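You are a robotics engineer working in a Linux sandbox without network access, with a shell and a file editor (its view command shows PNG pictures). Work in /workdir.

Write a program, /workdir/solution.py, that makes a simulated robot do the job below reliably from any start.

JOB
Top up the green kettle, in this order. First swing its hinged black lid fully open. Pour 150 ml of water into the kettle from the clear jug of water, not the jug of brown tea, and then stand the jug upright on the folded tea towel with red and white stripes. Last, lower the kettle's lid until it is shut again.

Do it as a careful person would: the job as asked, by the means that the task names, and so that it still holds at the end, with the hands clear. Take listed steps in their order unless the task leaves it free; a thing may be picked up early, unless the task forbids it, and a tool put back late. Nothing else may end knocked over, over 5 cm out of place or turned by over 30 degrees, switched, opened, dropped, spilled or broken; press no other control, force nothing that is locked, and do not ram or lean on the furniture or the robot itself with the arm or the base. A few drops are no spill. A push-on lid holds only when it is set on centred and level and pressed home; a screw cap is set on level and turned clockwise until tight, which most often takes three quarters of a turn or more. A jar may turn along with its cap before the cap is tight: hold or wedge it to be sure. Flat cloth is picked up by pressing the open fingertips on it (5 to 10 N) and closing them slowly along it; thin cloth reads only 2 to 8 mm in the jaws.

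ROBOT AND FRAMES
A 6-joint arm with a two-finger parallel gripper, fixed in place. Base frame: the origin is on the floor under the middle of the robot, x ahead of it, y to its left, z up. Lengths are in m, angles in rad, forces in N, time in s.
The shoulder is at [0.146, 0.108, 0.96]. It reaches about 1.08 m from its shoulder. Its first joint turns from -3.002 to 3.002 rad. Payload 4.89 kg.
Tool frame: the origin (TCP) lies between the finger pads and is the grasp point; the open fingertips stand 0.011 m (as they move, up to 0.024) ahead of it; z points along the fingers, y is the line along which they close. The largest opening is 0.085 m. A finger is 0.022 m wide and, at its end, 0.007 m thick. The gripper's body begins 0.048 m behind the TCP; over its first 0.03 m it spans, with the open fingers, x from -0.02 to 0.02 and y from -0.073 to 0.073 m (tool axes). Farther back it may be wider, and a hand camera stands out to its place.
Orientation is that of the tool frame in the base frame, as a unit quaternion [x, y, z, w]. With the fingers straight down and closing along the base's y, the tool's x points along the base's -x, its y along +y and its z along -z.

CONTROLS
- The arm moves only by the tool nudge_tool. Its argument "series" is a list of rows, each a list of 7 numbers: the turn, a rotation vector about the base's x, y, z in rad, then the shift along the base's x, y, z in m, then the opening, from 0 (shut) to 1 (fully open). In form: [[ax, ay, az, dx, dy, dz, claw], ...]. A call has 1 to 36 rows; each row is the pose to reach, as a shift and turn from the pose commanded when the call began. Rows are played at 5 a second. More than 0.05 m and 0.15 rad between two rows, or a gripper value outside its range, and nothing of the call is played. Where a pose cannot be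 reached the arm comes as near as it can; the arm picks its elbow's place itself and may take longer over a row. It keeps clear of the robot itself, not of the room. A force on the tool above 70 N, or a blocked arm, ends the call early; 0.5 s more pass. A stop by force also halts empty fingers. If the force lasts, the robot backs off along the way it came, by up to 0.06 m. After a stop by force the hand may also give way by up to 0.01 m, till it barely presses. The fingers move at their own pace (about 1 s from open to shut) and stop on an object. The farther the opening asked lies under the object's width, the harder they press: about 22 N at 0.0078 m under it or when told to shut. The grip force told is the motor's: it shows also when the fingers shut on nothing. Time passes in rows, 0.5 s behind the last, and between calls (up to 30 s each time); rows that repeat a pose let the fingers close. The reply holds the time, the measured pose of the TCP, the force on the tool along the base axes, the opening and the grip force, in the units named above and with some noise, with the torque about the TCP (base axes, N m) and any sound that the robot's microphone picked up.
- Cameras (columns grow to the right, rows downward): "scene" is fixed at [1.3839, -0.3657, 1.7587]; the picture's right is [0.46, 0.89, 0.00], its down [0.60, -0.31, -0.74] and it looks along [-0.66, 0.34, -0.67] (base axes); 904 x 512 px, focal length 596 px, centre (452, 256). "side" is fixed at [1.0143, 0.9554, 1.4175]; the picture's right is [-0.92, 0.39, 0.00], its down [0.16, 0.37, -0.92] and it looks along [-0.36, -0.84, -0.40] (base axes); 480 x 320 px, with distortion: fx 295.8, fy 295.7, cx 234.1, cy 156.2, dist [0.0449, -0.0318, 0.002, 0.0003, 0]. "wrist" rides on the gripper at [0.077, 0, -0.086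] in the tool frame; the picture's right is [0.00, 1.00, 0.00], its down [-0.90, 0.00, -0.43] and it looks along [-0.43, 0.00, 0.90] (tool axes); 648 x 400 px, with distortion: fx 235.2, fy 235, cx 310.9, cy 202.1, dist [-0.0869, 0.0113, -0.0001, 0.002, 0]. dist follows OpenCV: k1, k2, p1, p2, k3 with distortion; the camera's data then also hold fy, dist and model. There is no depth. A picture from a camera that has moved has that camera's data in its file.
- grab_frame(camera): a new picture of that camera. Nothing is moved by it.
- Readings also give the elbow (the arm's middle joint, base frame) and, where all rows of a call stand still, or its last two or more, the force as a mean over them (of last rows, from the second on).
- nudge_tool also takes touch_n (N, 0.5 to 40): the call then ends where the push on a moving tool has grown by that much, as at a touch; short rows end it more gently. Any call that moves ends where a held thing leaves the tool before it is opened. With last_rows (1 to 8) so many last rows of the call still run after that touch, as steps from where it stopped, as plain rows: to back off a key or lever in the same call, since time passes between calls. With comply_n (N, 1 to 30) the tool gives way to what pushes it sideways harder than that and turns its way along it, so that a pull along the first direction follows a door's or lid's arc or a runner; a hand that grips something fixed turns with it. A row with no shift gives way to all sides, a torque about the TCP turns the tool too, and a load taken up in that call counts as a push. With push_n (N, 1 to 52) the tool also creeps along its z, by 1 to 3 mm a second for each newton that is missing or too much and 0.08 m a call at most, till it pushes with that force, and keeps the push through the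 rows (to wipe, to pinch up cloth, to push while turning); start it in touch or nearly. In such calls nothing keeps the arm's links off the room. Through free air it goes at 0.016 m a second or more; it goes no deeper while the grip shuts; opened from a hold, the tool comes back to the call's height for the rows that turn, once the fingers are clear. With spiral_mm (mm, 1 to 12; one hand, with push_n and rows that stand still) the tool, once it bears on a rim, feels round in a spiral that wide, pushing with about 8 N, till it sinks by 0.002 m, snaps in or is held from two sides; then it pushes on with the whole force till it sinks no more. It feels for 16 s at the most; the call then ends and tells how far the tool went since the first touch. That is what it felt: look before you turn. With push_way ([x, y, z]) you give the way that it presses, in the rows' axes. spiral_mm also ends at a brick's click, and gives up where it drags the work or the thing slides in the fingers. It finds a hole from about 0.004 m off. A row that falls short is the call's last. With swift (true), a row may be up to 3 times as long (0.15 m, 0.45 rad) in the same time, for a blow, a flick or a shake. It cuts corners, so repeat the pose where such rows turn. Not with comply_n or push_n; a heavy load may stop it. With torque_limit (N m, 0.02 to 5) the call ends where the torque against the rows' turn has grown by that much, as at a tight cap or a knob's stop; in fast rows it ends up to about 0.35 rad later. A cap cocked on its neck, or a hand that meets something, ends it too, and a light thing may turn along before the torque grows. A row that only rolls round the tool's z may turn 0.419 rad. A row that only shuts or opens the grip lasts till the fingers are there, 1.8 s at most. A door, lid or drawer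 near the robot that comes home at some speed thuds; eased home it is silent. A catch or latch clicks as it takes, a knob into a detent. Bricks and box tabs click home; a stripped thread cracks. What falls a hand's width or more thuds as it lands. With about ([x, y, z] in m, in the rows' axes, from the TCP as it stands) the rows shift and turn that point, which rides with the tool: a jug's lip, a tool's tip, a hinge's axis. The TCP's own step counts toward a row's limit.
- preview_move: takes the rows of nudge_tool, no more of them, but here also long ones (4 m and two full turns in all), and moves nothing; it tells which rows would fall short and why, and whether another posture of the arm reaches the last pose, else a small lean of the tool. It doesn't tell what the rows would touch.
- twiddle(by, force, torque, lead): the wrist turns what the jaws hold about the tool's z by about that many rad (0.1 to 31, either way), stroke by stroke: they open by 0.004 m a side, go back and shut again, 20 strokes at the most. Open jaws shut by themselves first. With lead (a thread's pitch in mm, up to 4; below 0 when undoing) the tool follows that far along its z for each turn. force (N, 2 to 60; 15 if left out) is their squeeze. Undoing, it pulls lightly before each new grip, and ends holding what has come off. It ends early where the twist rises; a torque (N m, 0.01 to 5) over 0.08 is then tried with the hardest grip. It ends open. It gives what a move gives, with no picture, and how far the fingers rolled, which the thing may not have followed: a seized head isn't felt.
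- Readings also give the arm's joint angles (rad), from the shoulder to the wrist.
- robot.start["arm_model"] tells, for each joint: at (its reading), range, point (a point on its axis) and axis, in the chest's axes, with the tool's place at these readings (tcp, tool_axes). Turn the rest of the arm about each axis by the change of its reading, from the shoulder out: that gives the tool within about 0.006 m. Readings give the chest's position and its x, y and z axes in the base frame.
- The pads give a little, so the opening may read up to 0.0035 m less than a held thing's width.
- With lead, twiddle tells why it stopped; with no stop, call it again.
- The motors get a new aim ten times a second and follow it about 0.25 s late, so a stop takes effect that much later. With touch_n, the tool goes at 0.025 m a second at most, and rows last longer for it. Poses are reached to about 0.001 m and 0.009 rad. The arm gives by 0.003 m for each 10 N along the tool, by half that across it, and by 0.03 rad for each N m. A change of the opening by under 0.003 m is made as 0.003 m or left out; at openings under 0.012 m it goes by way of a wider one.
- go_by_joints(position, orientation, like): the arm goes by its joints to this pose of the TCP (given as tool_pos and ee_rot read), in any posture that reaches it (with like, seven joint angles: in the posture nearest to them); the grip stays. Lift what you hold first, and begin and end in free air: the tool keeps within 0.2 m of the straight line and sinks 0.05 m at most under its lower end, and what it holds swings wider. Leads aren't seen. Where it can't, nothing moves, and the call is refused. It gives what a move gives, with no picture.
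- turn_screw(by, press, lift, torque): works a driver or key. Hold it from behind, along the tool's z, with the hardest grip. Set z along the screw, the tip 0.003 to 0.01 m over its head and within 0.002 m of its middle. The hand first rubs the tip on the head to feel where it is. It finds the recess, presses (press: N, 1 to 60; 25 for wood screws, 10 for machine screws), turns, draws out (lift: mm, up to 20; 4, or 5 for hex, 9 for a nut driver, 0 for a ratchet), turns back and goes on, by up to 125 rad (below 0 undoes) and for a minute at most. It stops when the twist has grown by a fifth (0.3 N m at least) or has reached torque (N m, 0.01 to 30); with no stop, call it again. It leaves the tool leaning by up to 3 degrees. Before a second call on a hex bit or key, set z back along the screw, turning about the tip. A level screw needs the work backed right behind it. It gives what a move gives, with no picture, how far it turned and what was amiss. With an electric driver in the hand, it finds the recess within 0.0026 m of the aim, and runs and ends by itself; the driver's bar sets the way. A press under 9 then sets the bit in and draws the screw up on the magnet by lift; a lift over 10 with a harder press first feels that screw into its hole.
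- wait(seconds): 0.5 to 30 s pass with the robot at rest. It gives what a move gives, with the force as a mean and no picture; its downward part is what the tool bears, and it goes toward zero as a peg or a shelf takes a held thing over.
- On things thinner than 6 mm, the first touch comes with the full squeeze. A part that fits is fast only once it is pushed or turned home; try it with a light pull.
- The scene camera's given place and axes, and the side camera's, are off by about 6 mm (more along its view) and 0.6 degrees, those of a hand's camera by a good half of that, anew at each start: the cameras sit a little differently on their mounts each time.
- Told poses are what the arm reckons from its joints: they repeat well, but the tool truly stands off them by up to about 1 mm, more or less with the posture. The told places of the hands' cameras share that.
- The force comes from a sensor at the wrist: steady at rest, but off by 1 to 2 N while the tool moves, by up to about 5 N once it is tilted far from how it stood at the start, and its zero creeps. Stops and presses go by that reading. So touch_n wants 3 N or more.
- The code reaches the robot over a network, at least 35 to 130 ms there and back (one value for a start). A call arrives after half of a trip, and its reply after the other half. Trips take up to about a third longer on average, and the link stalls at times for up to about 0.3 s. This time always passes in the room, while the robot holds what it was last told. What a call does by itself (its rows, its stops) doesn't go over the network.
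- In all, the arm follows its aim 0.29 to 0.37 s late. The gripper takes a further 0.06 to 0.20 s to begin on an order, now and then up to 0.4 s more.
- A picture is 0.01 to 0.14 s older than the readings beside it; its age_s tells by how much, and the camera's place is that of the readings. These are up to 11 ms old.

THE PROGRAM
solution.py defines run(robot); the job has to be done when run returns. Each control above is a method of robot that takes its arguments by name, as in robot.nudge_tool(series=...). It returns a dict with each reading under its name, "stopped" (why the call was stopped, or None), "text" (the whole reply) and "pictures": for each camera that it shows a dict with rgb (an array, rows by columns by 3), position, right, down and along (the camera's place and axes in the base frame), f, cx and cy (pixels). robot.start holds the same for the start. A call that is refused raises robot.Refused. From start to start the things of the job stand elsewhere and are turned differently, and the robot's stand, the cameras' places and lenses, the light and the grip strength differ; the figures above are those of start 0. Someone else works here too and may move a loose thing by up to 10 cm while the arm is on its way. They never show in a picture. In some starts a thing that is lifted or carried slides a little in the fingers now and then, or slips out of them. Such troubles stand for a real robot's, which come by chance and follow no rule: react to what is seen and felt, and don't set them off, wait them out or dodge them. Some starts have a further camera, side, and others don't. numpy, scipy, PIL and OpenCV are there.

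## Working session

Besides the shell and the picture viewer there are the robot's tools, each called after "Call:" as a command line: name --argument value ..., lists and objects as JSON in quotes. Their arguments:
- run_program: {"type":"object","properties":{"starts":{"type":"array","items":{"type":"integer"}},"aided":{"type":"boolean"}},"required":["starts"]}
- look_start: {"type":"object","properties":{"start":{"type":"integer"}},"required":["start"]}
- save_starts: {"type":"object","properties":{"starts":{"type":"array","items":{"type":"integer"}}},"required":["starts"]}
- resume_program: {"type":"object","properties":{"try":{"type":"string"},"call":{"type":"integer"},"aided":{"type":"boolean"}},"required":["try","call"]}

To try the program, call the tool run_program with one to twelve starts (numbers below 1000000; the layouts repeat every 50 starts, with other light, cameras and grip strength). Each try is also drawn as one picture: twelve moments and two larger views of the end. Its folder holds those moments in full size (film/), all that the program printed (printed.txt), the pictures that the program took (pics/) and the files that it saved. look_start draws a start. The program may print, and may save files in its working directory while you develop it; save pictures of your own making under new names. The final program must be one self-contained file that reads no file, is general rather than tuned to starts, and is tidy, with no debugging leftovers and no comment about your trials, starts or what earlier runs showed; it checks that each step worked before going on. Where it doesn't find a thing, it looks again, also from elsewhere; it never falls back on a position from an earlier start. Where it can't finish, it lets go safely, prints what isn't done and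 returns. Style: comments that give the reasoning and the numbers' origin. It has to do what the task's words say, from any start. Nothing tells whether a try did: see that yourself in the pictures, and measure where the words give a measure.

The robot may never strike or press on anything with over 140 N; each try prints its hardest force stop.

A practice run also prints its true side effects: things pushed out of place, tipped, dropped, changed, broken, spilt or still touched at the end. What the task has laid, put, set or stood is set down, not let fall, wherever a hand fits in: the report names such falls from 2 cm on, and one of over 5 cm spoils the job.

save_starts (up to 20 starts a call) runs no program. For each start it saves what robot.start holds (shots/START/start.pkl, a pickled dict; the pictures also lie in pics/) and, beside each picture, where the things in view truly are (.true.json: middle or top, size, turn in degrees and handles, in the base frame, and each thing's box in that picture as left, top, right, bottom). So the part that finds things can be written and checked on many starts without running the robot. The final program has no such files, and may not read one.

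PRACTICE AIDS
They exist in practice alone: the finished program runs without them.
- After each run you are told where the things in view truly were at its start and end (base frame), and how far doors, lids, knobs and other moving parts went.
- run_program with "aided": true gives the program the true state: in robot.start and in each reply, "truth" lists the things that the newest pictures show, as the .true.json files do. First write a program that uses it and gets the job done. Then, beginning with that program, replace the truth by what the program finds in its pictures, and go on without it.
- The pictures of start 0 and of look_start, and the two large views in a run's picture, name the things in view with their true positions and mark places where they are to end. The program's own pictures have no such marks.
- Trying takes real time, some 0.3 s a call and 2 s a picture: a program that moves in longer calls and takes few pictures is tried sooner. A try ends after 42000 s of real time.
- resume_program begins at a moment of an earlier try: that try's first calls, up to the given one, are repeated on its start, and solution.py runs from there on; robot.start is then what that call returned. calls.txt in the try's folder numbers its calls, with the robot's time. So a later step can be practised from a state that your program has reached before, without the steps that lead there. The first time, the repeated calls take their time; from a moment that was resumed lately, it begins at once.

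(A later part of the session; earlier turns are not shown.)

```bash
cd /workdir && ls -la . src dev && cat src/p0_head.py src/p1_things.py
```

```text
.:
total 84
drwxr-xr-x  9 agent agent  4096 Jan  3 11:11 .
drwxr-xr-x 22 root  root   4096 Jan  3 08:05 ..
-rw-r--r--  1 agent agent   754 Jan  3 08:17 crops.py
drwxr-xr-x  2 agent agent  4096 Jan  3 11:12 dev
-rw-r--r--  1 agent agent   624 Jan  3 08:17 mont.py
drwxr-xr-x  2 agent agent  4096 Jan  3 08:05 pics
drwxr-xr-x 12 agent agent  4096 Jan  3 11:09 runs
drwxr-xr-x 22 agent agent  4096 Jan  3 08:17 shots
-rw-r--r--  1 agent agent 34325 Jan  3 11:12 solution.py
drwxr-xr-x  2 agent agent  4096 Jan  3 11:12 src
drwxr-xr-x  3 agent agent  4096 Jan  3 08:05 start0
-rw-r--r--  1 agent agent   595 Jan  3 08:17 summ.py
drwxr-xr-x  2 agent agent  4096 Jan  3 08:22 v

dev:
total 64
drwxr-xr-x 2 agent agent 4096 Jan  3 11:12 .
drwxr-xr-x 9 agent agent 4096 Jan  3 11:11 ..
-rw-r--r-- 1 agent agent 4562 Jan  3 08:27 base.py
-rw-r--r-- 1 agent agent 1000 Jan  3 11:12 c1.py
-rw-r--r-- 1 agent agent 1822 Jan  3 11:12 devhook.py
-rw-r--r-- 1 agent agent 1497 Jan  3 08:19 e1.py
-rw-r--r-- 1 agent agent 1639 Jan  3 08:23 e2.py
-rw-r--r-- 1 agent agent 1083 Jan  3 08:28 e3.py
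-rw-r--r-- 1 agent agent 3108 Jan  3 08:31 e4.py
-rw-r--r-- 1 agent agent 2288 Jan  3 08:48 e5.py
-rw-r--r-- 1 agent agent 1058 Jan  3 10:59 e6.py
-rw-r--r-- 1 agent agent  915 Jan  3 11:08 e7.py
-rw-r--r-- 1 agent agent 2073 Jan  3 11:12 ld.py
-rw-r--r-- 1 agent agent  690 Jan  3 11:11 t1.py
-rw-r--r-- 1 agent agent 1642 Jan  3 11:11 tv.py

src:
total 48
drwxr-xr-x 2 agent agent 4096 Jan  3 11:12 .
drwxr-xr-x 9 agent agent 4096 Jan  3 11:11 ..
-rw-r--r-- 1 agent agent 3842 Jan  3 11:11 p0_head.py
-rw-r--r-- 1 agent agent 6602 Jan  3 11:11 p1_things.py
-rw-r--r-- 1 agent agent 8821 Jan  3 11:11 p3_vision.py
-rw-r--r-- 1 agent agent 9514 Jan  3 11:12 p5_arm.py
-rw-r--r-- 1 agent agent 2724 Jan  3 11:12 p6_plan.py
"""Top up the green kettle: open its lid, pour in 150 ml, stand the jug on the towel, shut the lid.

The kettle and the jug are located by fitting their outlines to the camera pictures. The jug is
wider than the jaws and swivels in a pinch on its round handle, so it is held by its wall, at the
rim, and poured over the opposite side. The wrist's force reading wanders by as much as 150 ml
weigh, so the amount is measured from the water line in the jug.

Poses are 4 x 4 matrices in the base frame; lengths are in m, angles in rad and volumes in ml.
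"""
import itertools
from dataclasses import dataclass, replace

import cv2
import numpy as np
from scipy.ndimage import maximum_filter
from scipy.optimize import brentq
from scipy.spatial.transform import Rotation

DEG = np.pi / 180
AMOUNT = 150.0
COUNTER = 0.87      # height of the worktop; the fits may correct it by a few mm
X, Y, Z = np.eye(3)


class Setback(Exception):
    """A step did not work out. Its caller looks again and retries, or gives up."""


# ---------------------------------------------------------------------------------------------
# Geometry. Everything here also works on stacks of vectors and poses.
# ---------------------------------------------------------------------------------------------

def length(v):
    return np.linalg.norm(v, axis=-1)


def unit(v):
    return v / np.maximum(length(v), 1e-12)[..., None]


def vector(x, y, z):
    return np.stack(np.broadcast_arrays(x, y, z), -1).astype(float)


def heading(angle):
    return vector(np.cos(angle), np.sin(angle), 0)


def azimuth(v):
    return np.arctan2(v[..., 1], v[..., 0])


def wrap(angle):
    return (angle + np.pi) % (2 * np.pi) - np.pi


def make_pose(axes, origin):
    axes, origin = np.asarray(axes), np.asarray(origin)
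    pose = np.zeros(np.broadcast_shapes(axes.shape[:-2], origin.shape[:-1]) + (4, 4))
    pose[..., :3, :3], pose[..., :3, 3], pose[..., 3, 3] = axes, origin, 1
    return pose


def shift(v):
    return make_pose(np.eye(3), v)


def turn(axis, angle=1.0):
    rotvec = np.asarray(angle, float)[..., None] * axis
    axes = Rotation.from_rotvec(rotvec.reshape(-1, 3)).as_matrix()
    return make_pose(axes.reshape(rotvec.shape + (3,)), np.zeros(3))


def place(pose):
    return pose[..., :3, 3]


def moved(pose, by, rotvec=np.zeros(3)):
    """The pose shifted along, and turned in place about, the base's axes."""
    return make_pose((turn(rotvec) @ pose)[..., :3, :3], place(pose) + by)


def turn_between(a, b):
    return Rotation.from_matrix(b[..., :3, :3] @ np.swapaxes(a[..., :3, :3], -1, -2)).as_rotvec()


def apply(pose, points):
    """Points (n x 3) given in a frame, or in each of a stack of frames, as base-frame points."""
    return np.asarray(points) @ np.swapaxes(pose[..., :3, :3], -1, -2) + place(pose)[..., None, :]


def local(pose, points):
    return (points - place(pose)) @ pose[:3, :3]


def tilt_of(pose):
    return np.arccos(np.clip(pose[..., 2, 2], -1, 1))


def ring(radius, height, count):
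    return radius * heading(np.arange(count) * 2 * np.pi / count) + height * Z


def along(corners, count):
    """Evenly spaced points on a polyline."""
    corners = np.asarray(corners, float)
    run = np.r_[0, np.cumsum(length(np.diff(corners, axis=0)))]
    return np.stack([np.interp(np.linspace(0, run[-1], count), run, c) for c in corners.T], -1)


def cylinder_gap(points, radius, bottom, top):
    """Signed distance of points from an upright solid of revolution."""
    out = length(points[..., :2]) - radius
    over = np.maximum(points[..., 2] - top, bottom - points[..., 2])
    return np.where((out > 0) & (over > 0), np.hypot(out, over), np.maximum(out, over))


def box_gap(points, low, high):
    over = np.maximum(points - high, low - points)
    return length(np.maximum(over, 0)) + np.minimum(over.max(-1), 0)


# ---------------------------------------------------------------------------------------------
# The things. Their sizes are measured from close pictures. A thing's frame has its origin under
# its axis and x toward its handle.
# ---------------------------------------------------------------------------------------------

# What a piece of outline looks like: any step in colour, a step with the bright side inward,
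# the step from water to dry wall, or a thin bright line.
STEP, BRIGHT_INSIDE, WATER_INSIDE, LINE = range(4)


@dataclass
class Edge:
    """A piece of outline. `inside` is a point, or one for each point, on its inner side."""
    name: str
    points: np.ndarray
    inside: np.ndarray
    look: int = STEP


def tube_edges(name, spine, radius, eye, look=STEP):
    across = radius * unit(np.cross(np.gradient(spine, axis=0), spine - eye))
    return [Edge(name, spine + side * across, spine, look) for side in (1, -1)]


def flank_edges(heights, radii, eye):
    """The two lines along which the sight grazes a slightly tapered upright body."""
    apparent = np.polyval(np.polyfit(heights, radii, 1), eye[2])
    spread = np.arccos(np.clip(apparent / max(length(eye[:2]), 1e-6), -1, 1))
    spine = heights[:, None] * Z
    return [Edge('flank', spine + radii[:, None] * heading(azimuth(eye) + side * spread), spine)
            for side in (1, -1)]


@dataclass(frozen=True)
class Kettle:
    pose: np.ndarray
    state: float = 0.0          # the lid's angle

    RADIUS, HEIGHT, BAND = 0.066, 0.195, 0.135      # the steel band begins at BAND
    HINGE = np.array([0.063, 0, 0.200])
    OPEN = 95 * DEG
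    LID_RADIUS, LID_UNDER, LID_TOP = 0.0615, -0.002, 0.004      # from the hinge, as is BAR
    BAR = np.array([-0.082, 0, 0.028])
    LOOP = BAR + along([(0, -0.02, -0.021), (0, -0.02, -0.005), (0, -0.015, 0),
                        (0, 0.015, 0), (0, 0.02, -0.005), (0, 0.02, -0.021)], 22)
    HANDLE = along([(0.069, 0, 0.176), (0.095, 0, 0.172), (0.106, 0, 0.166), (0.110, 0, 0.153),
                    (0.110, 0, 0.078), (0.106, 0, 0.066), (0.095, 0, 0.060), (0.070, 0, 0.057)], 28)

    def lid_frame(self, angle=None):
        """The lid's frame (origin on the hinge) in the kettle's."""
        return shift(self.HINGE) @ turn(Y, self.state if angle is None else angle)

    def edges(self, eye):
        lid = self.lid_frame()
        disc = lid @ shift(-self.HINGE[0] * X)
        face = self.LID_TOP if local(lid, eye)[2] > 0 else self.LID_UNDER
        spout = shift([-0.0745, 0, 0.190]) @ turn(Y, -50 * DEG)
        heights = np.linspace(0.015, 0.185, 16)
        return [Edge('mouth', ring(0.0635, 0.1945, 72), self.HEIGHT * Z, LINE),
                Edge('band', ring(0.0662, self.BAND, 60), np.zeros(3), BRIGHT_INSIDE),
                Edge('lid', apply(disc, ring(self.LID_RADIUS, face, 60)), place(disc)),
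                Edge('spout', apply(spout, ring(0.0095, 0, 14)), place(spout)),
                *flank_edges(heights, np.interp(heights, [0.135, 0.195], [0.066, 0.064]), eye),
                *tube_edges('loop', apply(lid, self.LOOP), 0.004, eye),
                *tube_edges('handle', self.HANDLE, 0.008, eye)]

    def solid_gap(self, points):
        on_lid = local(self.lid_frame(), points) + self.HINGE[0] * X
        radius = np.interp(points[..., 2], [0.135, 0.195], [0.066, 0.064])
        return np.minimum(cylinder_gap(points, radius, 0, self.HEIGHT),
                          cylinder_gap(on_lid, self.LID_RADIUS, self.LID_UNDER, self.LID_TOP))

    def hides(self, points, names, eye):
        steps = np.arange(0.008, 0.16, 0.004)[:, None, None]
        return (self.solid_gap(points + steps * unit(eye - points)) < -0.0008).any(0)

    def gap(self, points):
        """Distance of base-frame points from the kettle."""
        points = local(self.pose, points)
        loop = box_gap(local(self.lid_frame(), points) - self.BAR,
                       np.array([-0.004, -0.024, -0.024]), np.array([0.004, 0.024, 0.004]))
        handle = box_gap(points, np.array([0, -0.009, 0.05]), np.array([0.118, 0.009, 0.184]))
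        spout = length(points - [-0.072, 0, 0.187]) - 0.012
        return np.minimum.reduce([self.solid_gap(points), loop, handle, spout])


@dataclass(frozen=True)
class Jug:
    pose: np.ndarray
    state: float = 0.065        # height at which the water's surface crosses the jug's axis

    HEIGHT, FLOOR, WALL = 0.130, 0.004, 0.002
    FOOT_RADIUS, RIM_RADIUS = 0.0435, 0.0493
    HANDLE = along([(0.052, 0, 0.1115), (0.081, 0, 0.1075), (0.089, 0, 0.1035), (0.092, 0, 0.095),
                    (0.092, 0, 0.046), (0.089, 0, 0.038), (0.081, 0, 0.034), (0.049, 0, 0.0295)], 28)

    @classmethod
    def radius(cls, height):
        return cls.FOOT_RADIUS + (cls.RIM_RADIUS - cls.FOOT_RADIUS) * height / cls.HEIGHT

    def edges(self, eye):
        # The water line is where a level plane meets the tapered inner wall.
        around, up = ring(1, 0, 72), self.pose[2, :3]
        rise = -(around @ up) / up[2]
        taper = (self.RIM_RADIUS - self.FOOT_RADIUS) / self.HEIGHT
        reach = (self.radius(self.state) - self.WALL) / (1 - taper * rise)
        water = reach[:, None] * (around + rise[:, None] * Z) + self.state * Z
        heights = np.linspace(0.008, 0.122, 16)
        return [Edge('rim', ring(self.RIM_RADIUS, self.HEIGHT, 80), self.HEIGHT * Z, BRIGHT_INSIDE),
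                Edge('inner rim', ring(self.RIM_RADIUS - self.WALL, self.HEIGHT, 60),
                     ring(0.06, self.HEIGHT, 60), BRIGHT_INSIDE),
                Edge('foot', ring(self.FOOT_RADIUS, 0.001, 48), np.zeros(3)),
                Edge('water', water, self.state * Z, WATER_INSIDE),
                *flank_edges(heights, self.radius(heights), eye),
                *tube_edges('handle', self.HANDLE, 0.0047, eye, BRIGHT_INSIDE)]

    def body_gap(self, points):
        radius = self.radius(np.clip(points[..., 2], 0, self.HEIGHT))
        return cylinder_gap(points, radius, 0, self.HEIGHT)

    def hides(self, points, names, eye):
        """The milky wall hides the far side's outline, but not the water line."""
        steps = np.arange(0.008, 0.12, 0.008)[:, None, None]
        behind = (self.body_gap(points + steps * unit(eye - points)) < -0.0003).any(0)
        return behind & (names != 'water')

    def gap(self, points):
        points = local(self.pose, points)
        handle = box_gap(points, np.array([0, -0.005, 0.024]), np.array([0.097, 0.005, 0.117]))
        return np.minimum(self.body_gap(points), handle)


def standing(x, y, yaw=0.0):
    return shift([x, y, COUNTER]) @ turn(Z, yaw)
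```

```bash
cd /workdir && cat src/p3_vision.py src/p6_plan.py
```

```text
# ---------------------------------------------------------------------------------------------
# Pictures, and fitting a thing's outline to them
# ---------------------------------------------------------------------------------------------

class View:
    """One picture. `mount` is the correction to the camera's told pose, in its own frame."""

    def __init__(self, picture, opening=None, mount=np.zeros(6)):
        self.picture, self.mount, self.on_wrist = picture, mount, opening is not None
        axes = np.column_stack([picture[k] for k in ('right', 'down', 'along')])
        self.told = make_pose(Rotation.from_matrix(axes).as_matrix(), picture['position'])
        rgb = np.asarray(picture['rgb'], np.float32)
        # Exposure differs between cameras, so the brightest twentieth is scaled to one.
        self.rgb = cv2.GaussianBlur(rgb, (0, 0), 0.7) / max(np.percentile(rgb.mean(2), 95), 1)
        self.rgb = self.rgb.astype(np.float32)
        self.free = np.zeros(rgb.shape[:2], np.float32)
        self.free[4:-4, 4:-4] = 1
        if self.on_wrist:
            self.mask_fingers(opening)

    def mask_fingers(self, opening):
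        """Blank out the hand. The corners are read off pictures of the shut and the open hand,
        as columns from the middle and rows."""
        shut = [(-3, 212), (22, 212), (26, 224), (40, 224), (52, 272), (110, 260), (310, 392),
                (310, 400), (0, 400), (0, 335), (-3, 335), (-3, 300)]
        wide = [(78, 226), (104, 226), (116, 248), (126, 256), (156, 280), (212, 286), (292, 392),
                (292, 400), (0, 400), (0, 335), (92, 340), (72, 262)]
        corners = np.array(shut) + (np.array(wide) - shut) * np.clip(opening / 0.085, 0, 1)
        for side in (1, -1):
            outline = corners * [side, 1] + [self.picture['cx'], self.picture['cy'] - 202]
            cv2.fillPoly(self.free, [np.round(outline).astype(np.int32)], 0)

    def mask(self, points):
        """Blank out the convex hull of these points."""
        pixels = np.clip(self.project(points), -2000, 2000).astype(np.int32)
        cv2.fillConvexPoly(self.free, cv2.convexHull(pixels), 0)

    def camera(self, change=0):
        mount = self.mount + change
        return self.told @ moved(np.eye(4), mount[:3], mount[3:])

    def project(self, points, change=0):
        picture, points = self.picture, local(self.camera(change), points)
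        # Beyond these bounds a point is far outside the picture, where the lens model folds back.
        depth = np.maximum(points[..., 2], np.maximum(length(points[..., :2]) / 2.2, 1e-6))
        x, y = points[..., 0] / depth, points[..., 1] / depth
        k1, k2, p1, p2, k3 = picture.get('dist', np.zeros(5))
        r2 = np.minimum(x * x + y * y, 2.2 * (picture['cx'] / picture['f']) ** 2)
        radial = 1 + r2 * (k1 + r2 * (k2 + r2 * k3))
        u = x * radial + 2 * p1 * x * y + p2 * (r2 + 2 * x * x)
        v = y * radial + 2 * p2 * x * y + p1 * (r2 + 2 * y * y)
        return np.stack([picture['cx'] - 0.5 + picture['f'] * u,
                         picture['cy'] - 0.5 + picture.get('fy', picture['f']) * v], -1)


def sample(image, pixels):
    """Interpolated values of an image at an array of pixels; zero outside of it."""
    flat = pixels.reshape(-1, 2).astype(np.float32)
    padded = np.resize(flat, (len(flat) // 1024 + 1, 1024, 2))      # remap limits a map's sides
    values = cv2.remap(image, padded, None, cv2.INTER_LINEAR).reshape((-1,) + image.shape[2:])
    return values[:len(flat)].reshape(pixels.shape[:-1] + image.shape[2:])


def outline_pixels(thing, view, change=0):
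    edges = thing.edges(local(thing.pose, place(view.camera())))
    return view.project(apply(thing.pose, np.concatenate([e.points for e in edges])), change)


class Match:
    """The picture's edges that lie within `reach` pixels across a thing's expected outline."""

    FAINT = 0.018       # a step of this share of white is about twice the grain

    def __init__(self, thing, view, reach, parts=None):
        eye = local(thing.pose, place(view.camera()))
        edges = thing.edges(eye)
        points = np.concatenate([e.points for e in edges])
        sizes = [len(e.points) for e in edges]
        names = np.repeat([e.name for e in edges], sizes)
        ahead = np.concatenate([e.points + 0.1 * np.gradient(e.points, axis=0) for e in edges])
        inner = np.concatenate([e.points + 0.05 * (e.inside - e.points) for e in edges])
        pixels, ahead, inner = view.project(apply(thing.pose, np.stack([points, ahead, inner])))
        used = sample(view.free, pixels) > 0.99
        if parts:
            used &= np.isin(names, parts)
        used[used] = ~thing.hides(points[used], names[used], eye)
        self.used, self.names, self.pixels = used, names[used], pixels[used]
        tangents = unit(ahead - pixels)[used]
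        normals = tangents[:, ::-1] * [1, -1]
        outward = np.where((normals * (pixels - inner)[used]).sum(1) < 0, -1, 1)
        self.normals = normals * outward[:, None]
        looks = np.repeat([e.look for e in edges], sizes)[used]
        self.offsets, self.strengths = self.find_edges(view, tangents, looks, reach)

    def find_edges(self, view, tangents, looks, reach):
        across = np.arange(-reach - 3, reach + 3.1, 0.5)
        lines = self.pixels[:, None] + across[:, None] * self.normals[:, None]
        beside = np.array([-2, -0.7, 0.7, 2])[:, None, None, None] * tangents[:, None]
        colour = sample(view.rgb, lines + beside).mean(0)       # the mean tames the grain
        step = colour[:, 3:-7] - colour[:, 7:-3]
        middle = colour[:, 5:-5]
        line = np.minimum(middle - colour[:, :-10], middle - colour[:, 10:])[..., 1]
        # Water takes more red than blue out of the wall's colour.
        response = np.choose(looks[:, None], [length(step) / 3 ** 0.5, step.mean(-1),
                                              step @ [-1.4, 0.2, 0.2], line / 2])
        before, here, after = response[:, :-2], response[:, 1:-1], response[:, 2:]
        peak = (here > before) & (here >= after) & (here > 0)
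        peak &= sample(view.free, lines[:, 6:-6]) > 0.99
        between = 0.25 * (after - before) / np.maximum(2 * here - before - after, 1e-9)
        return (across[6:-6] + np.where(peak, between, 0),
                peak * here ** 2 / (here ** 2 + self.FAINT ** 2))

    def votes(self, spread, expected=0.0):
        away = self.offsets - np.asarray(expected)[..., None]
        return self.strengths * np.exp(-0.5 * (away / spread) ** 2)

    def hits(self, spread=1.2):
        """For each outline point, from 0 to 1, how well the picture bears it out."""
        return self.votes(spread).max(1)


def support(thing, views, parts=None, spread=1.2):
    """The mean of the hits, and the number of outline points in sight."""
    hits = np.concatenate([Match(thing, v, 2.5 * spread, parts).hits(spread) for v in views])
    return hits.sum() / max(len(hits), 1), len(hits)


def nudged(thing, change):
    return replace(thing, pose=moved(thing.pose, change[:3], change[3:6]),
                   state=thing.state + change[6])


def fit(thing, views, play, reaches=(8, 4, 3), parts=None, mount_play=(0,) * 6):
    """Move a thing until its outline lies on the pictures' edges.

    `play` is the expected error of its shift (3), turn (3) and state, and `mount_play` that of
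    the wrist camera's mount, which is then corrected in the views. Zero holds a value fixed.
    """
    play = np.r_[play, mount_play]
    free = np.flatnonzero(play)
    total = np.zeros(13)
    for reach in reaches:
        matches = [Match(thing, view, reach, parts) for view in views]
        slopes = []
        for view, match in zip(views, matches):
            moves = [outline_pixels(nudged(thing, probe), view, probe[7:])[match.used]
                     for probe in 1e-5 * np.eye(13)[free]]
            slopes.append(((moves - match.pixels) * match.normals).sum(-1).T / 1e-5)
        change = np.zeros(13)
        # Each point is drawn to the edges near it, while "near" narrows to a pixel.
        for spread in np.geomspace(reach / 1.7, max(reach / 6, 0.7), 8):
            stiffness = np.diag(play[free] ** -2.0)
            pull = -stiffness @ total[free]
            for match, slope in zip(matches, slopes):
                votes = match.votes(spread, slope @ change[free])
                votes /= (votes.sum(1, keepdims=True) + 0.3) * (2 * spread) ** 2
                stiffness = stiffness + slope.T @ (slope * votes.sum(1, keepdims=True))
                pull = pull + slope.T @ (votes * match.offsets).sum(1)
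            change[free] = np.linalg.solve(stiffness, pull)
        thing, total = nudged(thing, change), total + change
        for view in views:
            view.mount = view.mount + change[7:]
    return thing


# ---------------------------------------------------------------------------------------------
# Planning
# ---------------------------------------------------------------------------------------------

# The bowls, boxes, jars and glasses around the job's things are not modelled. They are up to
# 0.115 m high, so free moves stay above this level.
CLUTTER = COUNTER + 0.115


def route(kinematics, start, goal, spheres, things):
    """A path of poses from start to goal, straight in the joints or by way of one or two stops."""
    ends = kinematics.inverse(np.array([start, goal]))
    floor = min(CLUTTER, *(COUNTER + clearance(np.array([start, goal]), spheres, []) - 0.025))
    needed = min(0.025, *(clearance(np.array([start, goal]), spheres, things, floor) - 0.003))

    def leg(a, b):
        count = 3 + int(abs(b - a) @ [40, 40, 30, 15, 15, 8])       # about 2 cm a step
        joints = np.linspace(a, b, count)
        poses = kinematics.forward(joints)
        clear = clearance(poses, spheres, things, floor).min() >= needed
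        return poses if clear and kinematics.allows(joints[2:]).all() else None

    def stops(pose):
        """Postures above a pose and nearer to the robot, where the room is free."""
        inward = -heading(azimuth(place(pose) - kinematics.base))
        poses = np.array([moved(pose, back * inward + up * Z) for back, up in
                          [(0, 0.05), (0.06, 0.04), (0.04, 0.12), (0.12, 0.1), (0.15, 0.02),
                           (0.15, 0.22), (0.27, 0.1)]])
        joints = kinematics.inverse(poses)
        return [[]] + [[q] for q in joints[kinematics.allows(joints)]]

    ways = [np.array([ends[0], *a, *b, ends[1]]) for a in stops(start) for b in stops(goal)]
    for way in sorted(ways, key=lambda w: length(np.diff(w[:, :5], axis=0)).sum() + 0.1 * len(w)):
        legs = list(itertools.takewhile(lambda poses: poses is not None, map(leg, way, way[1:])))
        if len(legs) == len(way) - 1:
            return np.concatenate(legs)
    return None


def viewpoints(arm, target, distances, elevations, things):
    """Reachable, clear tool poses whose camera has the target in sight above the fingers."""
    around = np.arange(0, 360, 20) * DEG
    distance, elevation, bearing, roll = (
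        a.ravel() for a in np.meshgrid(distances, np.array(elevations) * DEG, around, around))
    cameras = (shift(target) @ turn(Z, bearing) @ turn(Y, -np.pi / 2 - elevation)
               @ shift(-distance[:, None] * Z) @ turn(Z, roll) @ turn(X, -9 * DEG))
    poses = cameras @ np.linalg.inv(arm.camera)
    poses = poses[arm.kinematics.allows(arm.kinematics.inverse(poses))]
    return poses[clearance(poses, hand_spheres(WIDE), things, CLUTTER) > 0.04]
```

```bash
cd /workdir && cat src/p5_arm.py
```

```text
# ---------------------------------------------------------------------------------------------
# The arm: its kinematics, the room that it needs, and its moves
# ---------------------------------------------------------------------------------------------

WIDE = 0.085        # the jaws' largest opening
TIP = 0.024         # how far nearly shut fingertips stand ahead of the TCP
FINGER = 0.007      # a fingertip's thickness


class Kinematics:
    """Closed-form kinematics for the posture that the arm starts in: elbow up, wrist outward."""

    def __init__(self, model):
        joints = [i for i, (low, high) in enumerate(model['range']) if high > low]
        self.limits = np.array(model['range'])[joints]
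        points, axes = np.array(model['point'])[joints], np.array(model['axis'])[joints]
        self.upper, self.fore, self.wrist = length(np.cross(np.diff(points[1:5], axis=0), axes[1]))
        self.offset = (points[4] - points[0]) @ axes[1]
        self.hand = length(model['tcp'] - points[5])
        self.base = points[0] + model['chest']

    def forward(self, joints):
        pan, lift, elbow, bend, swivel, roll = np.moveaxis(joints, -1, 0)[..., None]
        out, side = heading(pan[..., 0]), heading(pan[..., 0] + np.pi / 2)
        link = np.cos(lift + elbow - bend) * out - np.sin(lift + elbow - bend) * Z
        z = np.cos(swivel) * side + np.sin(swivel) * np.cross(side, link)
        x = -np.cos(roll) * link - np.sin(roll) * np.cross(z, link)
        tcp = (self.base + self.offset * side + self.wrist * link + self.hand * z
               + self.upper * (np.sin(lift) * out + np.cos(lift) * Z)
               + self.fore * (np.sin(lift + elbow) * out + np.cos(lift + elbow) * Z))
        return make_pose(np.stack([x, np.cross(z, x), z], -1), tcp)

    def inverse(self, pose):
        """Joint angles; where the pose is out of reach the elbow comes out straight."""
        x, z = pose[..., :3, 0], pose[..., :3, 2]
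        centre = place(pose) - self.hand * z - self.base
        pan = azimuth(centre) - np.arcsin(np.minimum(self.offset / length(centre[..., :2]), 1))
        out, side = heading(pan), heading(pan + np.pi / 2)
        link = unit(np.cross(z, side))
        end = centre - self.wrist * link
        u, v = (end * out).sum(-1), end[..., 2]
        cosine = (u * u + v * v - self.upper ** 2 - self.fore ** 2) / (2 * self.upper * self.fore)
        elbow = np.arccos(np.clip(cosine, -1, 1))
        lift = np.arctan2(u, v) - np.arctan2(self.fore * np.sin(elbow),
                                             self.upper + self.fore * np.cos(elbow))
        bend = lift + elbow + np.arctan2(link[..., 2], (link * out).sum(-1))
        swivel = np.arccos(np.clip((z * side).sum(-1), -1, 1))
        roll = np.arctan2(-(x * np.cross(z, link)).sum(-1), -(x * link).sum(-1))
        return np.stack([pan, lift, elbow, bend, swivel, roll], -1)

    def allows(self, joints):
        """Whether postures keep off the joints' ends, a straight elbow and a straight wrist.
        By preview_move, the hand meets the forearm from a swivel of 2.6 to 2.9 on."""
        inside = (joints > self.limits[:, 0] + 0.1) & (joints < self.limits[:, 1] - 0.1)
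        elbow, swivel, roll = joints[..., 2], joints[..., 4], joints[..., 5]
        return (inside.all(-1) & (elbow > 0.25)
                & (swivel > 0.25) & (swivel < 2.9 - 0.45 * abs(np.sin(roll))))

    def follows(self, poses):
        """Whether the tool can pass through these closely spaced poses in one sweep."""
        joints = self.inverse(poses)
        return (self.allows(joints).all(-1)
                & (abs(np.diff(joints, axis=-2)) < 0.6).all((-1, -2)))

    def strain(self, poses):
        """A cost that grows from 0 to 1 as the elbow comes near straight on this path."""
        return np.clip(1 - self.inverse(poses)[..., 2].min(-1), 0, 1) ** 2


def hand_spheres(opening):
    """Spheres (x, y, z, radius) in the tool frame that cover the hand, its camera and the wrist."""
    half, tip = opening / 2, np.interp(opening, [0.02, 0.05, WIDE], [TIP, 0.021, 0.011])
    spheres = [(0, 0, -0.095, 0.042), (0, 0, -0.14, 0.045), (0, 0, -0.19, 0.05),
               (0, 0, -0.25, 0.065), (0.083, 0, -0.098, 0.023), (0.055, 0, -0.105, 0.015),
               (0, 0, -0.068, 0.022)]
    for side, edge in itertools.product((1, -1), repeat=2):
        spheres += [(0.0075 * edge, side * (half + 0.0035), tip - back, 0.0037)
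                    for back in (0.0035, 0.012, 0.021, 0.03)]
        spheres += [(0.006 * edge, side * (half + 0.008), tip - 0.042, 0.009),
                    (0.007 * edge, side * (half + 0.014), tip - 0.056, 0.013),
                    (0.006 * edge, side * (0.6 * half + 0.028), -0.048, 0.015),
                    (0.004 * edge, side * (0.2 * half + 0.048), -0.068, 0.018)]
    return np.array(spheres)


def jug_spheres(held):
    """The same for a jug whose pose in the tool frame is `held`."""
    wall = [ring(Jug.radius(h), h, 24) for h in np.linspace(0, Jug.HEIGHT, 14)]
    points = np.concatenate(wall + [ring(0.025, 0, 10), Jug.HANDLE[::2]])
    radii = np.where(length(points[:, :2]) > Jug.RIM_RADIUS + 0.001, 0.005, 0.001)
    return np.column_stack([apply(held, points), radii])


def clearance(poses, spheres, things, floor=COUNTER):
    """For each pose of the tool, the gap between the spheres and the things or a level floor."""
    points = apply(poses, spheres[:, :3])
    gaps = [points[..., 2] - floor] + [thing.gap(points) for thing in things]
    return (np.min(gaps, axis=0) - spheres[:, 3]).min(-1)


def straight(start, end, count=12):
    share = np.linspace(0, 1, count)[:, None]
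    return moved(start, share * (place(end) - place(start)), share * turn_between(start, end))


class Arm:
    """The robot's controls, in absolute poses."""

    def __init__(self, robot):
        self.robot, self.reading = robot, robot.start
        self.kinematics = Kinematics({**robot.start['arm_model'],
                                      'chest': robot.start['chest position']})
        self.pose = self.measured()                 # as last commanded; rows count from it
        self.opening = min(self.reading['grip_width'], WIDE)
        self.mount = np.zeros(6)
        self.camera = np.linalg.inv(self.pose) @ View(robot.start['pictures']['wrist']).told
        self.fixed_cameras = [name for name in robot.start['pictures'] if name != 'wrist']

    def measured(self):
        return make_pose(Rotation.from_quat(self.reading['ee_rot']).as_matrix(),
                         self.reading['tool_pos'])

    def joints(self):
        return self.kinematics.inverse(self.pose)

    def width(self):
        return self.reading['grip_width']

    def play(self, poses, **options):
        """Send one row for each pose. Returns whether the tool got to the last one."""
        for first in range(0, len(poses), 36):
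            part = np.asarray(poses[first:first + 36])
            rows = np.column_stack([turn_between(self.pose, part), place(part) - place(self.pose),
                                    np.full(len(part), self.opening / WIDE)])
            self.reading = self.robot.nudge_tool(series=rows.tolist(), **options)
            actual = self.measured()
            misses = (length(place(part) - place(actual))
                      + 0.15 * length(turn_between(actual, part)))
            if self.reading['stopped'] or 'out of reach' in self.reading['text'] or misses[-1] > 0.02:
                # The commanded pose now lies where the tool got to. The tool's measured turn is
                # up to 0.009 rad off the commanded one, so it is taken only if the rows turned.
                turned = length(rows[:, :3]).max() > 0.01
                self.pose = actual if turned else make_pose(self.pose[:3, :3], place(actual))
                return False
            self.pose = part[-1]
        return True

    def glide(self, path, speed=0.2, spin=0.65, **options):
        """Follow a path of poses, easing in and out. Returns whether it got to the end."""
        path = np.concatenate([[self.pose], path])
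        shifts, turns = np.diff(place(path), axis=0), turn_between(path[:-1], path[1:])
        times = np.cumsum(np.maximum(length(shifts) / speed, length(turns) / spin) + 1e-9)
        count = int(np.ceil(times[-1] / 0.2)) + 2       # rows are played at 5 a second
        pace = np.minimum(np.minimum(np.arange(count), np.arange(count)[::-1]) + 1, 3)
        at = np.interp(np.cumsum(pace) / pace.sum() * times[-1], np.r_[0, times], range(len(path)))
        index = np.minimum(at.astype(int), len(shifts) - 1)
        share = (at - index)[:, None]
        return self.play(moved(path[index], share * shifts[index], share * turns[index]), **options)

    def go(self, path, **options):
        if not self.glide(path, **options):
            raise Setback(f"a move was cut short ({self.reading['stopped'] or 'out of reach'})")

    def grip(self, opening):
        self.opening = opening
        self.play([self.pose])

    def rest(self, seconds):
        self.reading = self.robot.wait(seconds=seconds)

    def look(self):
        """A wrist picture. It is older than its pose, so the arm first comes quite to rest."""
        self.rest(0.5)
        picture = self.robot.grab_frame(camera='wrist')['pictures']['wrist']
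        return View(picture, self.width(), self.mount)

    def look_fixed(self):
        return [View(self.robot.grab_frame(camera=name)['pictures'][name])
                for name in self.fixed_cameras]
```

```bash
cd /workdir && cat dev/devhook.py dev/c1.py dev/ld.py dev/tv.py dev/t1.py mont.py
```

```text
# ---- development only
import pickle as _pk
TRUTH={}
class Spy:
    def __init__(s,r): s.r=r; s.start=r.start; s.Refused=r.Refused; s.n=0; s.last=r.start; s.tag=''; s.note(r.start)
    def note(s,rep):
        for t in rep.get('truth',[]) or []: TRUTH[t['name']]=t
    def grab_frame(s,camera):
        import sys
        rep=s.r.grab_frame(camera=camera); s.note(rep); s.n+=1
        f=sys._getframe(1)
        while f.f_code.co_name in ('look','look_fixed','<listcomp>'): f=f.f_back
        d=dict(rep); d['truth']=list(TRUTH.values()); d['reading']={k:v for k,v in s.last.items() if k not in('pictures','truth','text')}
        P=dict(d['pictures'][camera]); P['png']=cv2.imencode('.png',P.pop('rgb'))[1].tobytes(); d['pictures']={camera:P}
        _pk.dump(d,open(f'f{s.n:02d}_{camera}_{f.f_code.co_name}{s.tag}.pkl','wb')); return rep
    def __getattr__(s,k):
        def call(**kw):
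            rep=getattr(s.r,k)(**kw); s.note(rep)
            if 'tool_pos' in rep: s.last=rep
            ex=[l for l in rep['text'].split('\n') if not l.startswith('joints allow') and l.split(':')[0] not in ('time','tool_pos','ee_rot','contact_force','mean force','ft_torque','grip_width','finger_force','joint angles','elbow','chest position','chest axes')]
            if ex: print('TEXT',rep.get('time'),str(ex)[:160])
            return rep
        return call
def true_jug(T=TRUTH,level=0.065):
    t=T['water jug']; y=t['yaw']*DEG; c=np.array(t['centre'])-0.0235*heading(y); return Jug(shift([c[0],c[1],c[2]-0.065])@turn(Z,y),level)
def true_kettle(T=TRUTH):
    l=T['kettle lid']; y=np.arctan2(-l['axis'][0],l['axis'][1])
    if 'kettle' in T: y+=wrap(T['kettle']['yaw']*DEG-y)/2
    c=np.array(l['pivot'])-0.063*heading(y)
    if abs(l['now'])<1: c=(c+l['centre'])/2
    return Kettle(standing(c[0],c[1],y),l['now']*DEG)
def run(robot):
    robot=Spy(robot); arm=Arm(robot); K=arm.kinematics; k,j=true_kettle(),true_jug(); rng=np.random.default_rng(int(place(k.pose)[0]*1e4))
    H=hand_spheres(WIDE)
    for y in (-0.15,0.2):
        cam=shift([0.47,y,1.35])@turn(Z,np.pi/2)@turn(X,np.pi-50*DEG)
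        arm.go(route(K,arm.pose,cam@np.linalg.inv(arm.camera),H,[k,j])); robot.tag='over'; arm.look()
    for tag,tg,D,els in (('k',place(k.pose)+0.18*Z,[0.2,0.24],(85,70,60,50,45,35,30,20)),('j',place(j.pose)+0.09*Z,[0.2,0.23],(88,80,70,60,55,45,40,35))):
        P=[]
        for e in els:
            V=viewpoints(arm,tg,D,[e],[k,j]); V=V[place(V)[:,0]<tg[0]+0.04]
            if len(V): P.append(V[rng.integers(len(V))])
        P.sort(key=lambda p:K.inverse(p)[5]*(1 if tag=='k' else -1))
        for p in P:
            r=route(K,arm.pose,p,H,[k,j])
            if r is None: print('no route'); continue
            if not arm.glide(r): print('short',arm.reading['joint angles'])
            robot.tag=tag; arm.look()
import sys,glob,pickle,cv2,numpy as np
sys.path.insert(0,'/workdir'); sys.path.insert(0,'/workdir/dev')
from mont import mont
def ld(run,n):
    d=pickle.load(open(glob.glob(f'/workdir/runs/{run:03d}_*/f{n:02d}_*')[0],'rb')); P=list(d['pictures'].values())[0]; P['truth']={t['name']:t for t in d.get('truth',[])}; P['pose']=d.get('pose'); P['reading']=d.get('reading')
    if 'png' in P: P['rgb']=cv2.imdecode(np.frombuffer(P['png'],np.uint8),1)
    return P
def ids(run,pat): return sorted(int(f.split('/')[-1][1:].split('_')[0]) for f in glob.glob(f'/workdir/runs/{run:03d}_*/f*_{pat}.pkl'))
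def gm(P,g=0.6): return np.ascontiguousarray((255*(P['rgb'][:,:,::-1]/255.)**g).astype(np.uint8))
def zm(im,k): return cv2.resize(im,None,fx=k,fy=k,interpolation=cv2.INTER_CUBIC)
def proj(P,X):
    d=np.asarray(X,float)-P['position']; z=d@P['along']; x=d@P['right']/z; y=d@P['down']/z
    if 'dist' in P:
        k1,k2,p1,p2,k3=P['dist']; r=x*x+y*y; s=1+r*(k1+r*(k2+r*k3))
        x,y=x*s+2*p1*x*y+p2*(r+2*x*x),y*s+p1*(r+2*y*y)+2*p2*x*y
    return np.stack([P['cx']+P['f']*x,P['cy']+P.get('fy',P['f'])*y],-1)
def rect(P,o,u,v,ur,vr,res=0.00025,g=0.6,grid=0.01):
    U,V=np.meshgrid(np.arange(ur[0],ur[1],res),np.arange(vr[1],vr[0],-res))
    uv=proj(P,o+U[...,None]*u+V[...,None]*v).astype(np.float32)-0.5
    im=cv2.remap(gm(P,g),uv[...,0],uv[...,1],cv2.INTER_CUBIC)
    for a in np.arange(np.ceil(ur[0]/grid),ur[1]/grid):
        x=int(round((a*grid-ur[0])/res)); cv2.putText(im,str(int(a*grid*1000)),(x-10,12),0,0.35,(0,255,255),1)
        for b in np.arange(np.ceil(vr[0]/grid),vr[1]/grid):
            y=int(round((vr[1]-b*grid)/res)); cv2.circle(im,(x,y),1,(255,0,0),-1); cv2.putText(im,str(int(round(b*grid*1000))),(0,y+3),0,0.35,(0,255,255),1)
    return im
def shot(s,cam):
    import json
    d=pickle.load(open(f'/workdir/shots/{s}/start.pkl','rb')); P=d['pictures'].get(cam)
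    if P is None: return None
    T={}
    for f in glob.glob(f'/workdir/shots/{s}/pics/*.true.json'):
        for t in json.load(open(f))['things']: T[t['name']]=t
    P['truth']=T; return P
from ld import *
import types
S=types.ModuleType('S'); sys.modules['S']=S
exec(compile(''.join(open(f).read() for f in sorted(glob.glob('/workdir/src/p*.py'))),'S','exec'),S.__dict__)
from S import *
np.set_printoptions(precision=4,suppress=True,linewidth=200)
def tjug(T,level=0.065):
    t=T['water jug']; y=t['yaw']*DEG; c=np.array(t['centre'])-0.0235*heading(y); return Jug(shift([c[0],c[1],c[2]-0.065])@turn(Z,y),level)
def tket(T):
    l=T['kettle lid']; y=np.arctan2(-l['axis'][0],l['axis'][1])
    if 'kettle' in T: y+=wrap(T['kettle']['yaw']*DEG-y)/2
    c=np.array(l['pivot'])-0.063*heading(y)
    if abs(l['now'])<1: c=(c+l['centre'])/2
    return Kettle(standing(c[0],c[1],y),l['now']*DEG)
def draw(th,v,k=2,size=None,parts=None):
    m=Match(th,v,3,parts); im=zm(np.clip(255*v.rgb[:,:,::-1]**0.7*0.85,0,255).astype(np.uint8),k)
    for p,h in zip(m.pixels,m.hits()): cv2.circle(im,tuple(int(round(x)) for x in ((p+0.5)*k-0.5)*16),18,(0,int(255*h),int(255*(1-h))),-1,cv2.LINE_AA,4)
    if size and len(m.pixels):
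        c=(m.pixels.min(0)+m.pixels.max(0))/2*k; im=cv2.getRectSubPix(im,(size,size),tuple(map(float,c)))
    return im
def diff(a,b): return f"d={(place(a.pose)-place(b.pose))*1000} r={turn_between(b.pose,a.pose)/DEG}"
def partsup(th,views):
    ms=[Match(th,v,3) for v in views]; n=np.concatenate([m.names for m in ms]); h=np.concatenate([m.hits() for m in ms])
    o=np.concatenate([(m.votes(1.2)*m.offsets).sum(1) for m in ms]); w=np.concatenate([m.votes(1.2).sum(1) for m in ms])
    return ' '.join(f"{k}:{(n==k).sum()}/{h[n==k].mean():.2f}/{o[n==k].sum()/(w[n==k].sum()+1e-9):+.2f}" for k in dict.fromkeys(n))
from tv import *
import time
np.set_printoptions(precision=2)
ims=[]
for run,ids in ((2,(2,5,6,7,9)),(4,(6,7,8,1))):
    V=[View(ld(run,i),0.085) for i in ids]; k0=tket(ld(run,ids[0])['truth']); t=time.time()
    k=fit(k0,V,[.01,.01,.001,0,0,.1,0],mount_play=[.002]*3+[.004]*3); print(time.time()-t,diff(k,k0),V[0].mount*1000); print(partsup(k,V))
    ims+=[draw(k,v,2,560) for v in V[:3]]
mt=V[0].mount
V=[View(ld(4,i),0.085,mt) for i in (1,2)]+[View(ld(7,2),0.03,mt),View(ld(7,3),0.03,mt),View(ld(6,3),0.03,mt)]; j0=tjug(ld(4,1)['truth'])
j=fit(j0,V,[.01,.01,.001,0,0,.1,.02]); print(diff(j,j0),j.state); print(partsup(j,V))
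ims+=[draw(j,v,2,560) for v in V[2:]]
mont(ims,3,'../v/a.png')
import cv2,numpy as np,sys
def mont(files,cols,out,scale=1.0,labels=None):
    ims=[cv2.imread(f) if isinstance(f,str) else f for f in files]
    h=max(i.shape[0] for i in ims); w=max(i.shape[1] for i in ims)
    rows=(len(ims)+cols-1)//cols
    M=np.zeros((rows*h,cols*w,3),np.uint8)
    for k,i in enumerate(ims):
        i=i.copy()
        if labels: cv2.putText(i,str(labels[k]),(5,22),0,0.7,(0,255,255),2)
        M[k//cols*h:k//cols*h+i.shape[0],k%cols*w:k%cols*w+i.shape[1]]=i
    if scale!=1: M=cv2.resize(M,None,fx=scale,fy=scale,interpolation=cv2.INTER_AREA if scale<1 else cv2.INTER_CUBIC)
    cv2.imwrite(out,M)
```

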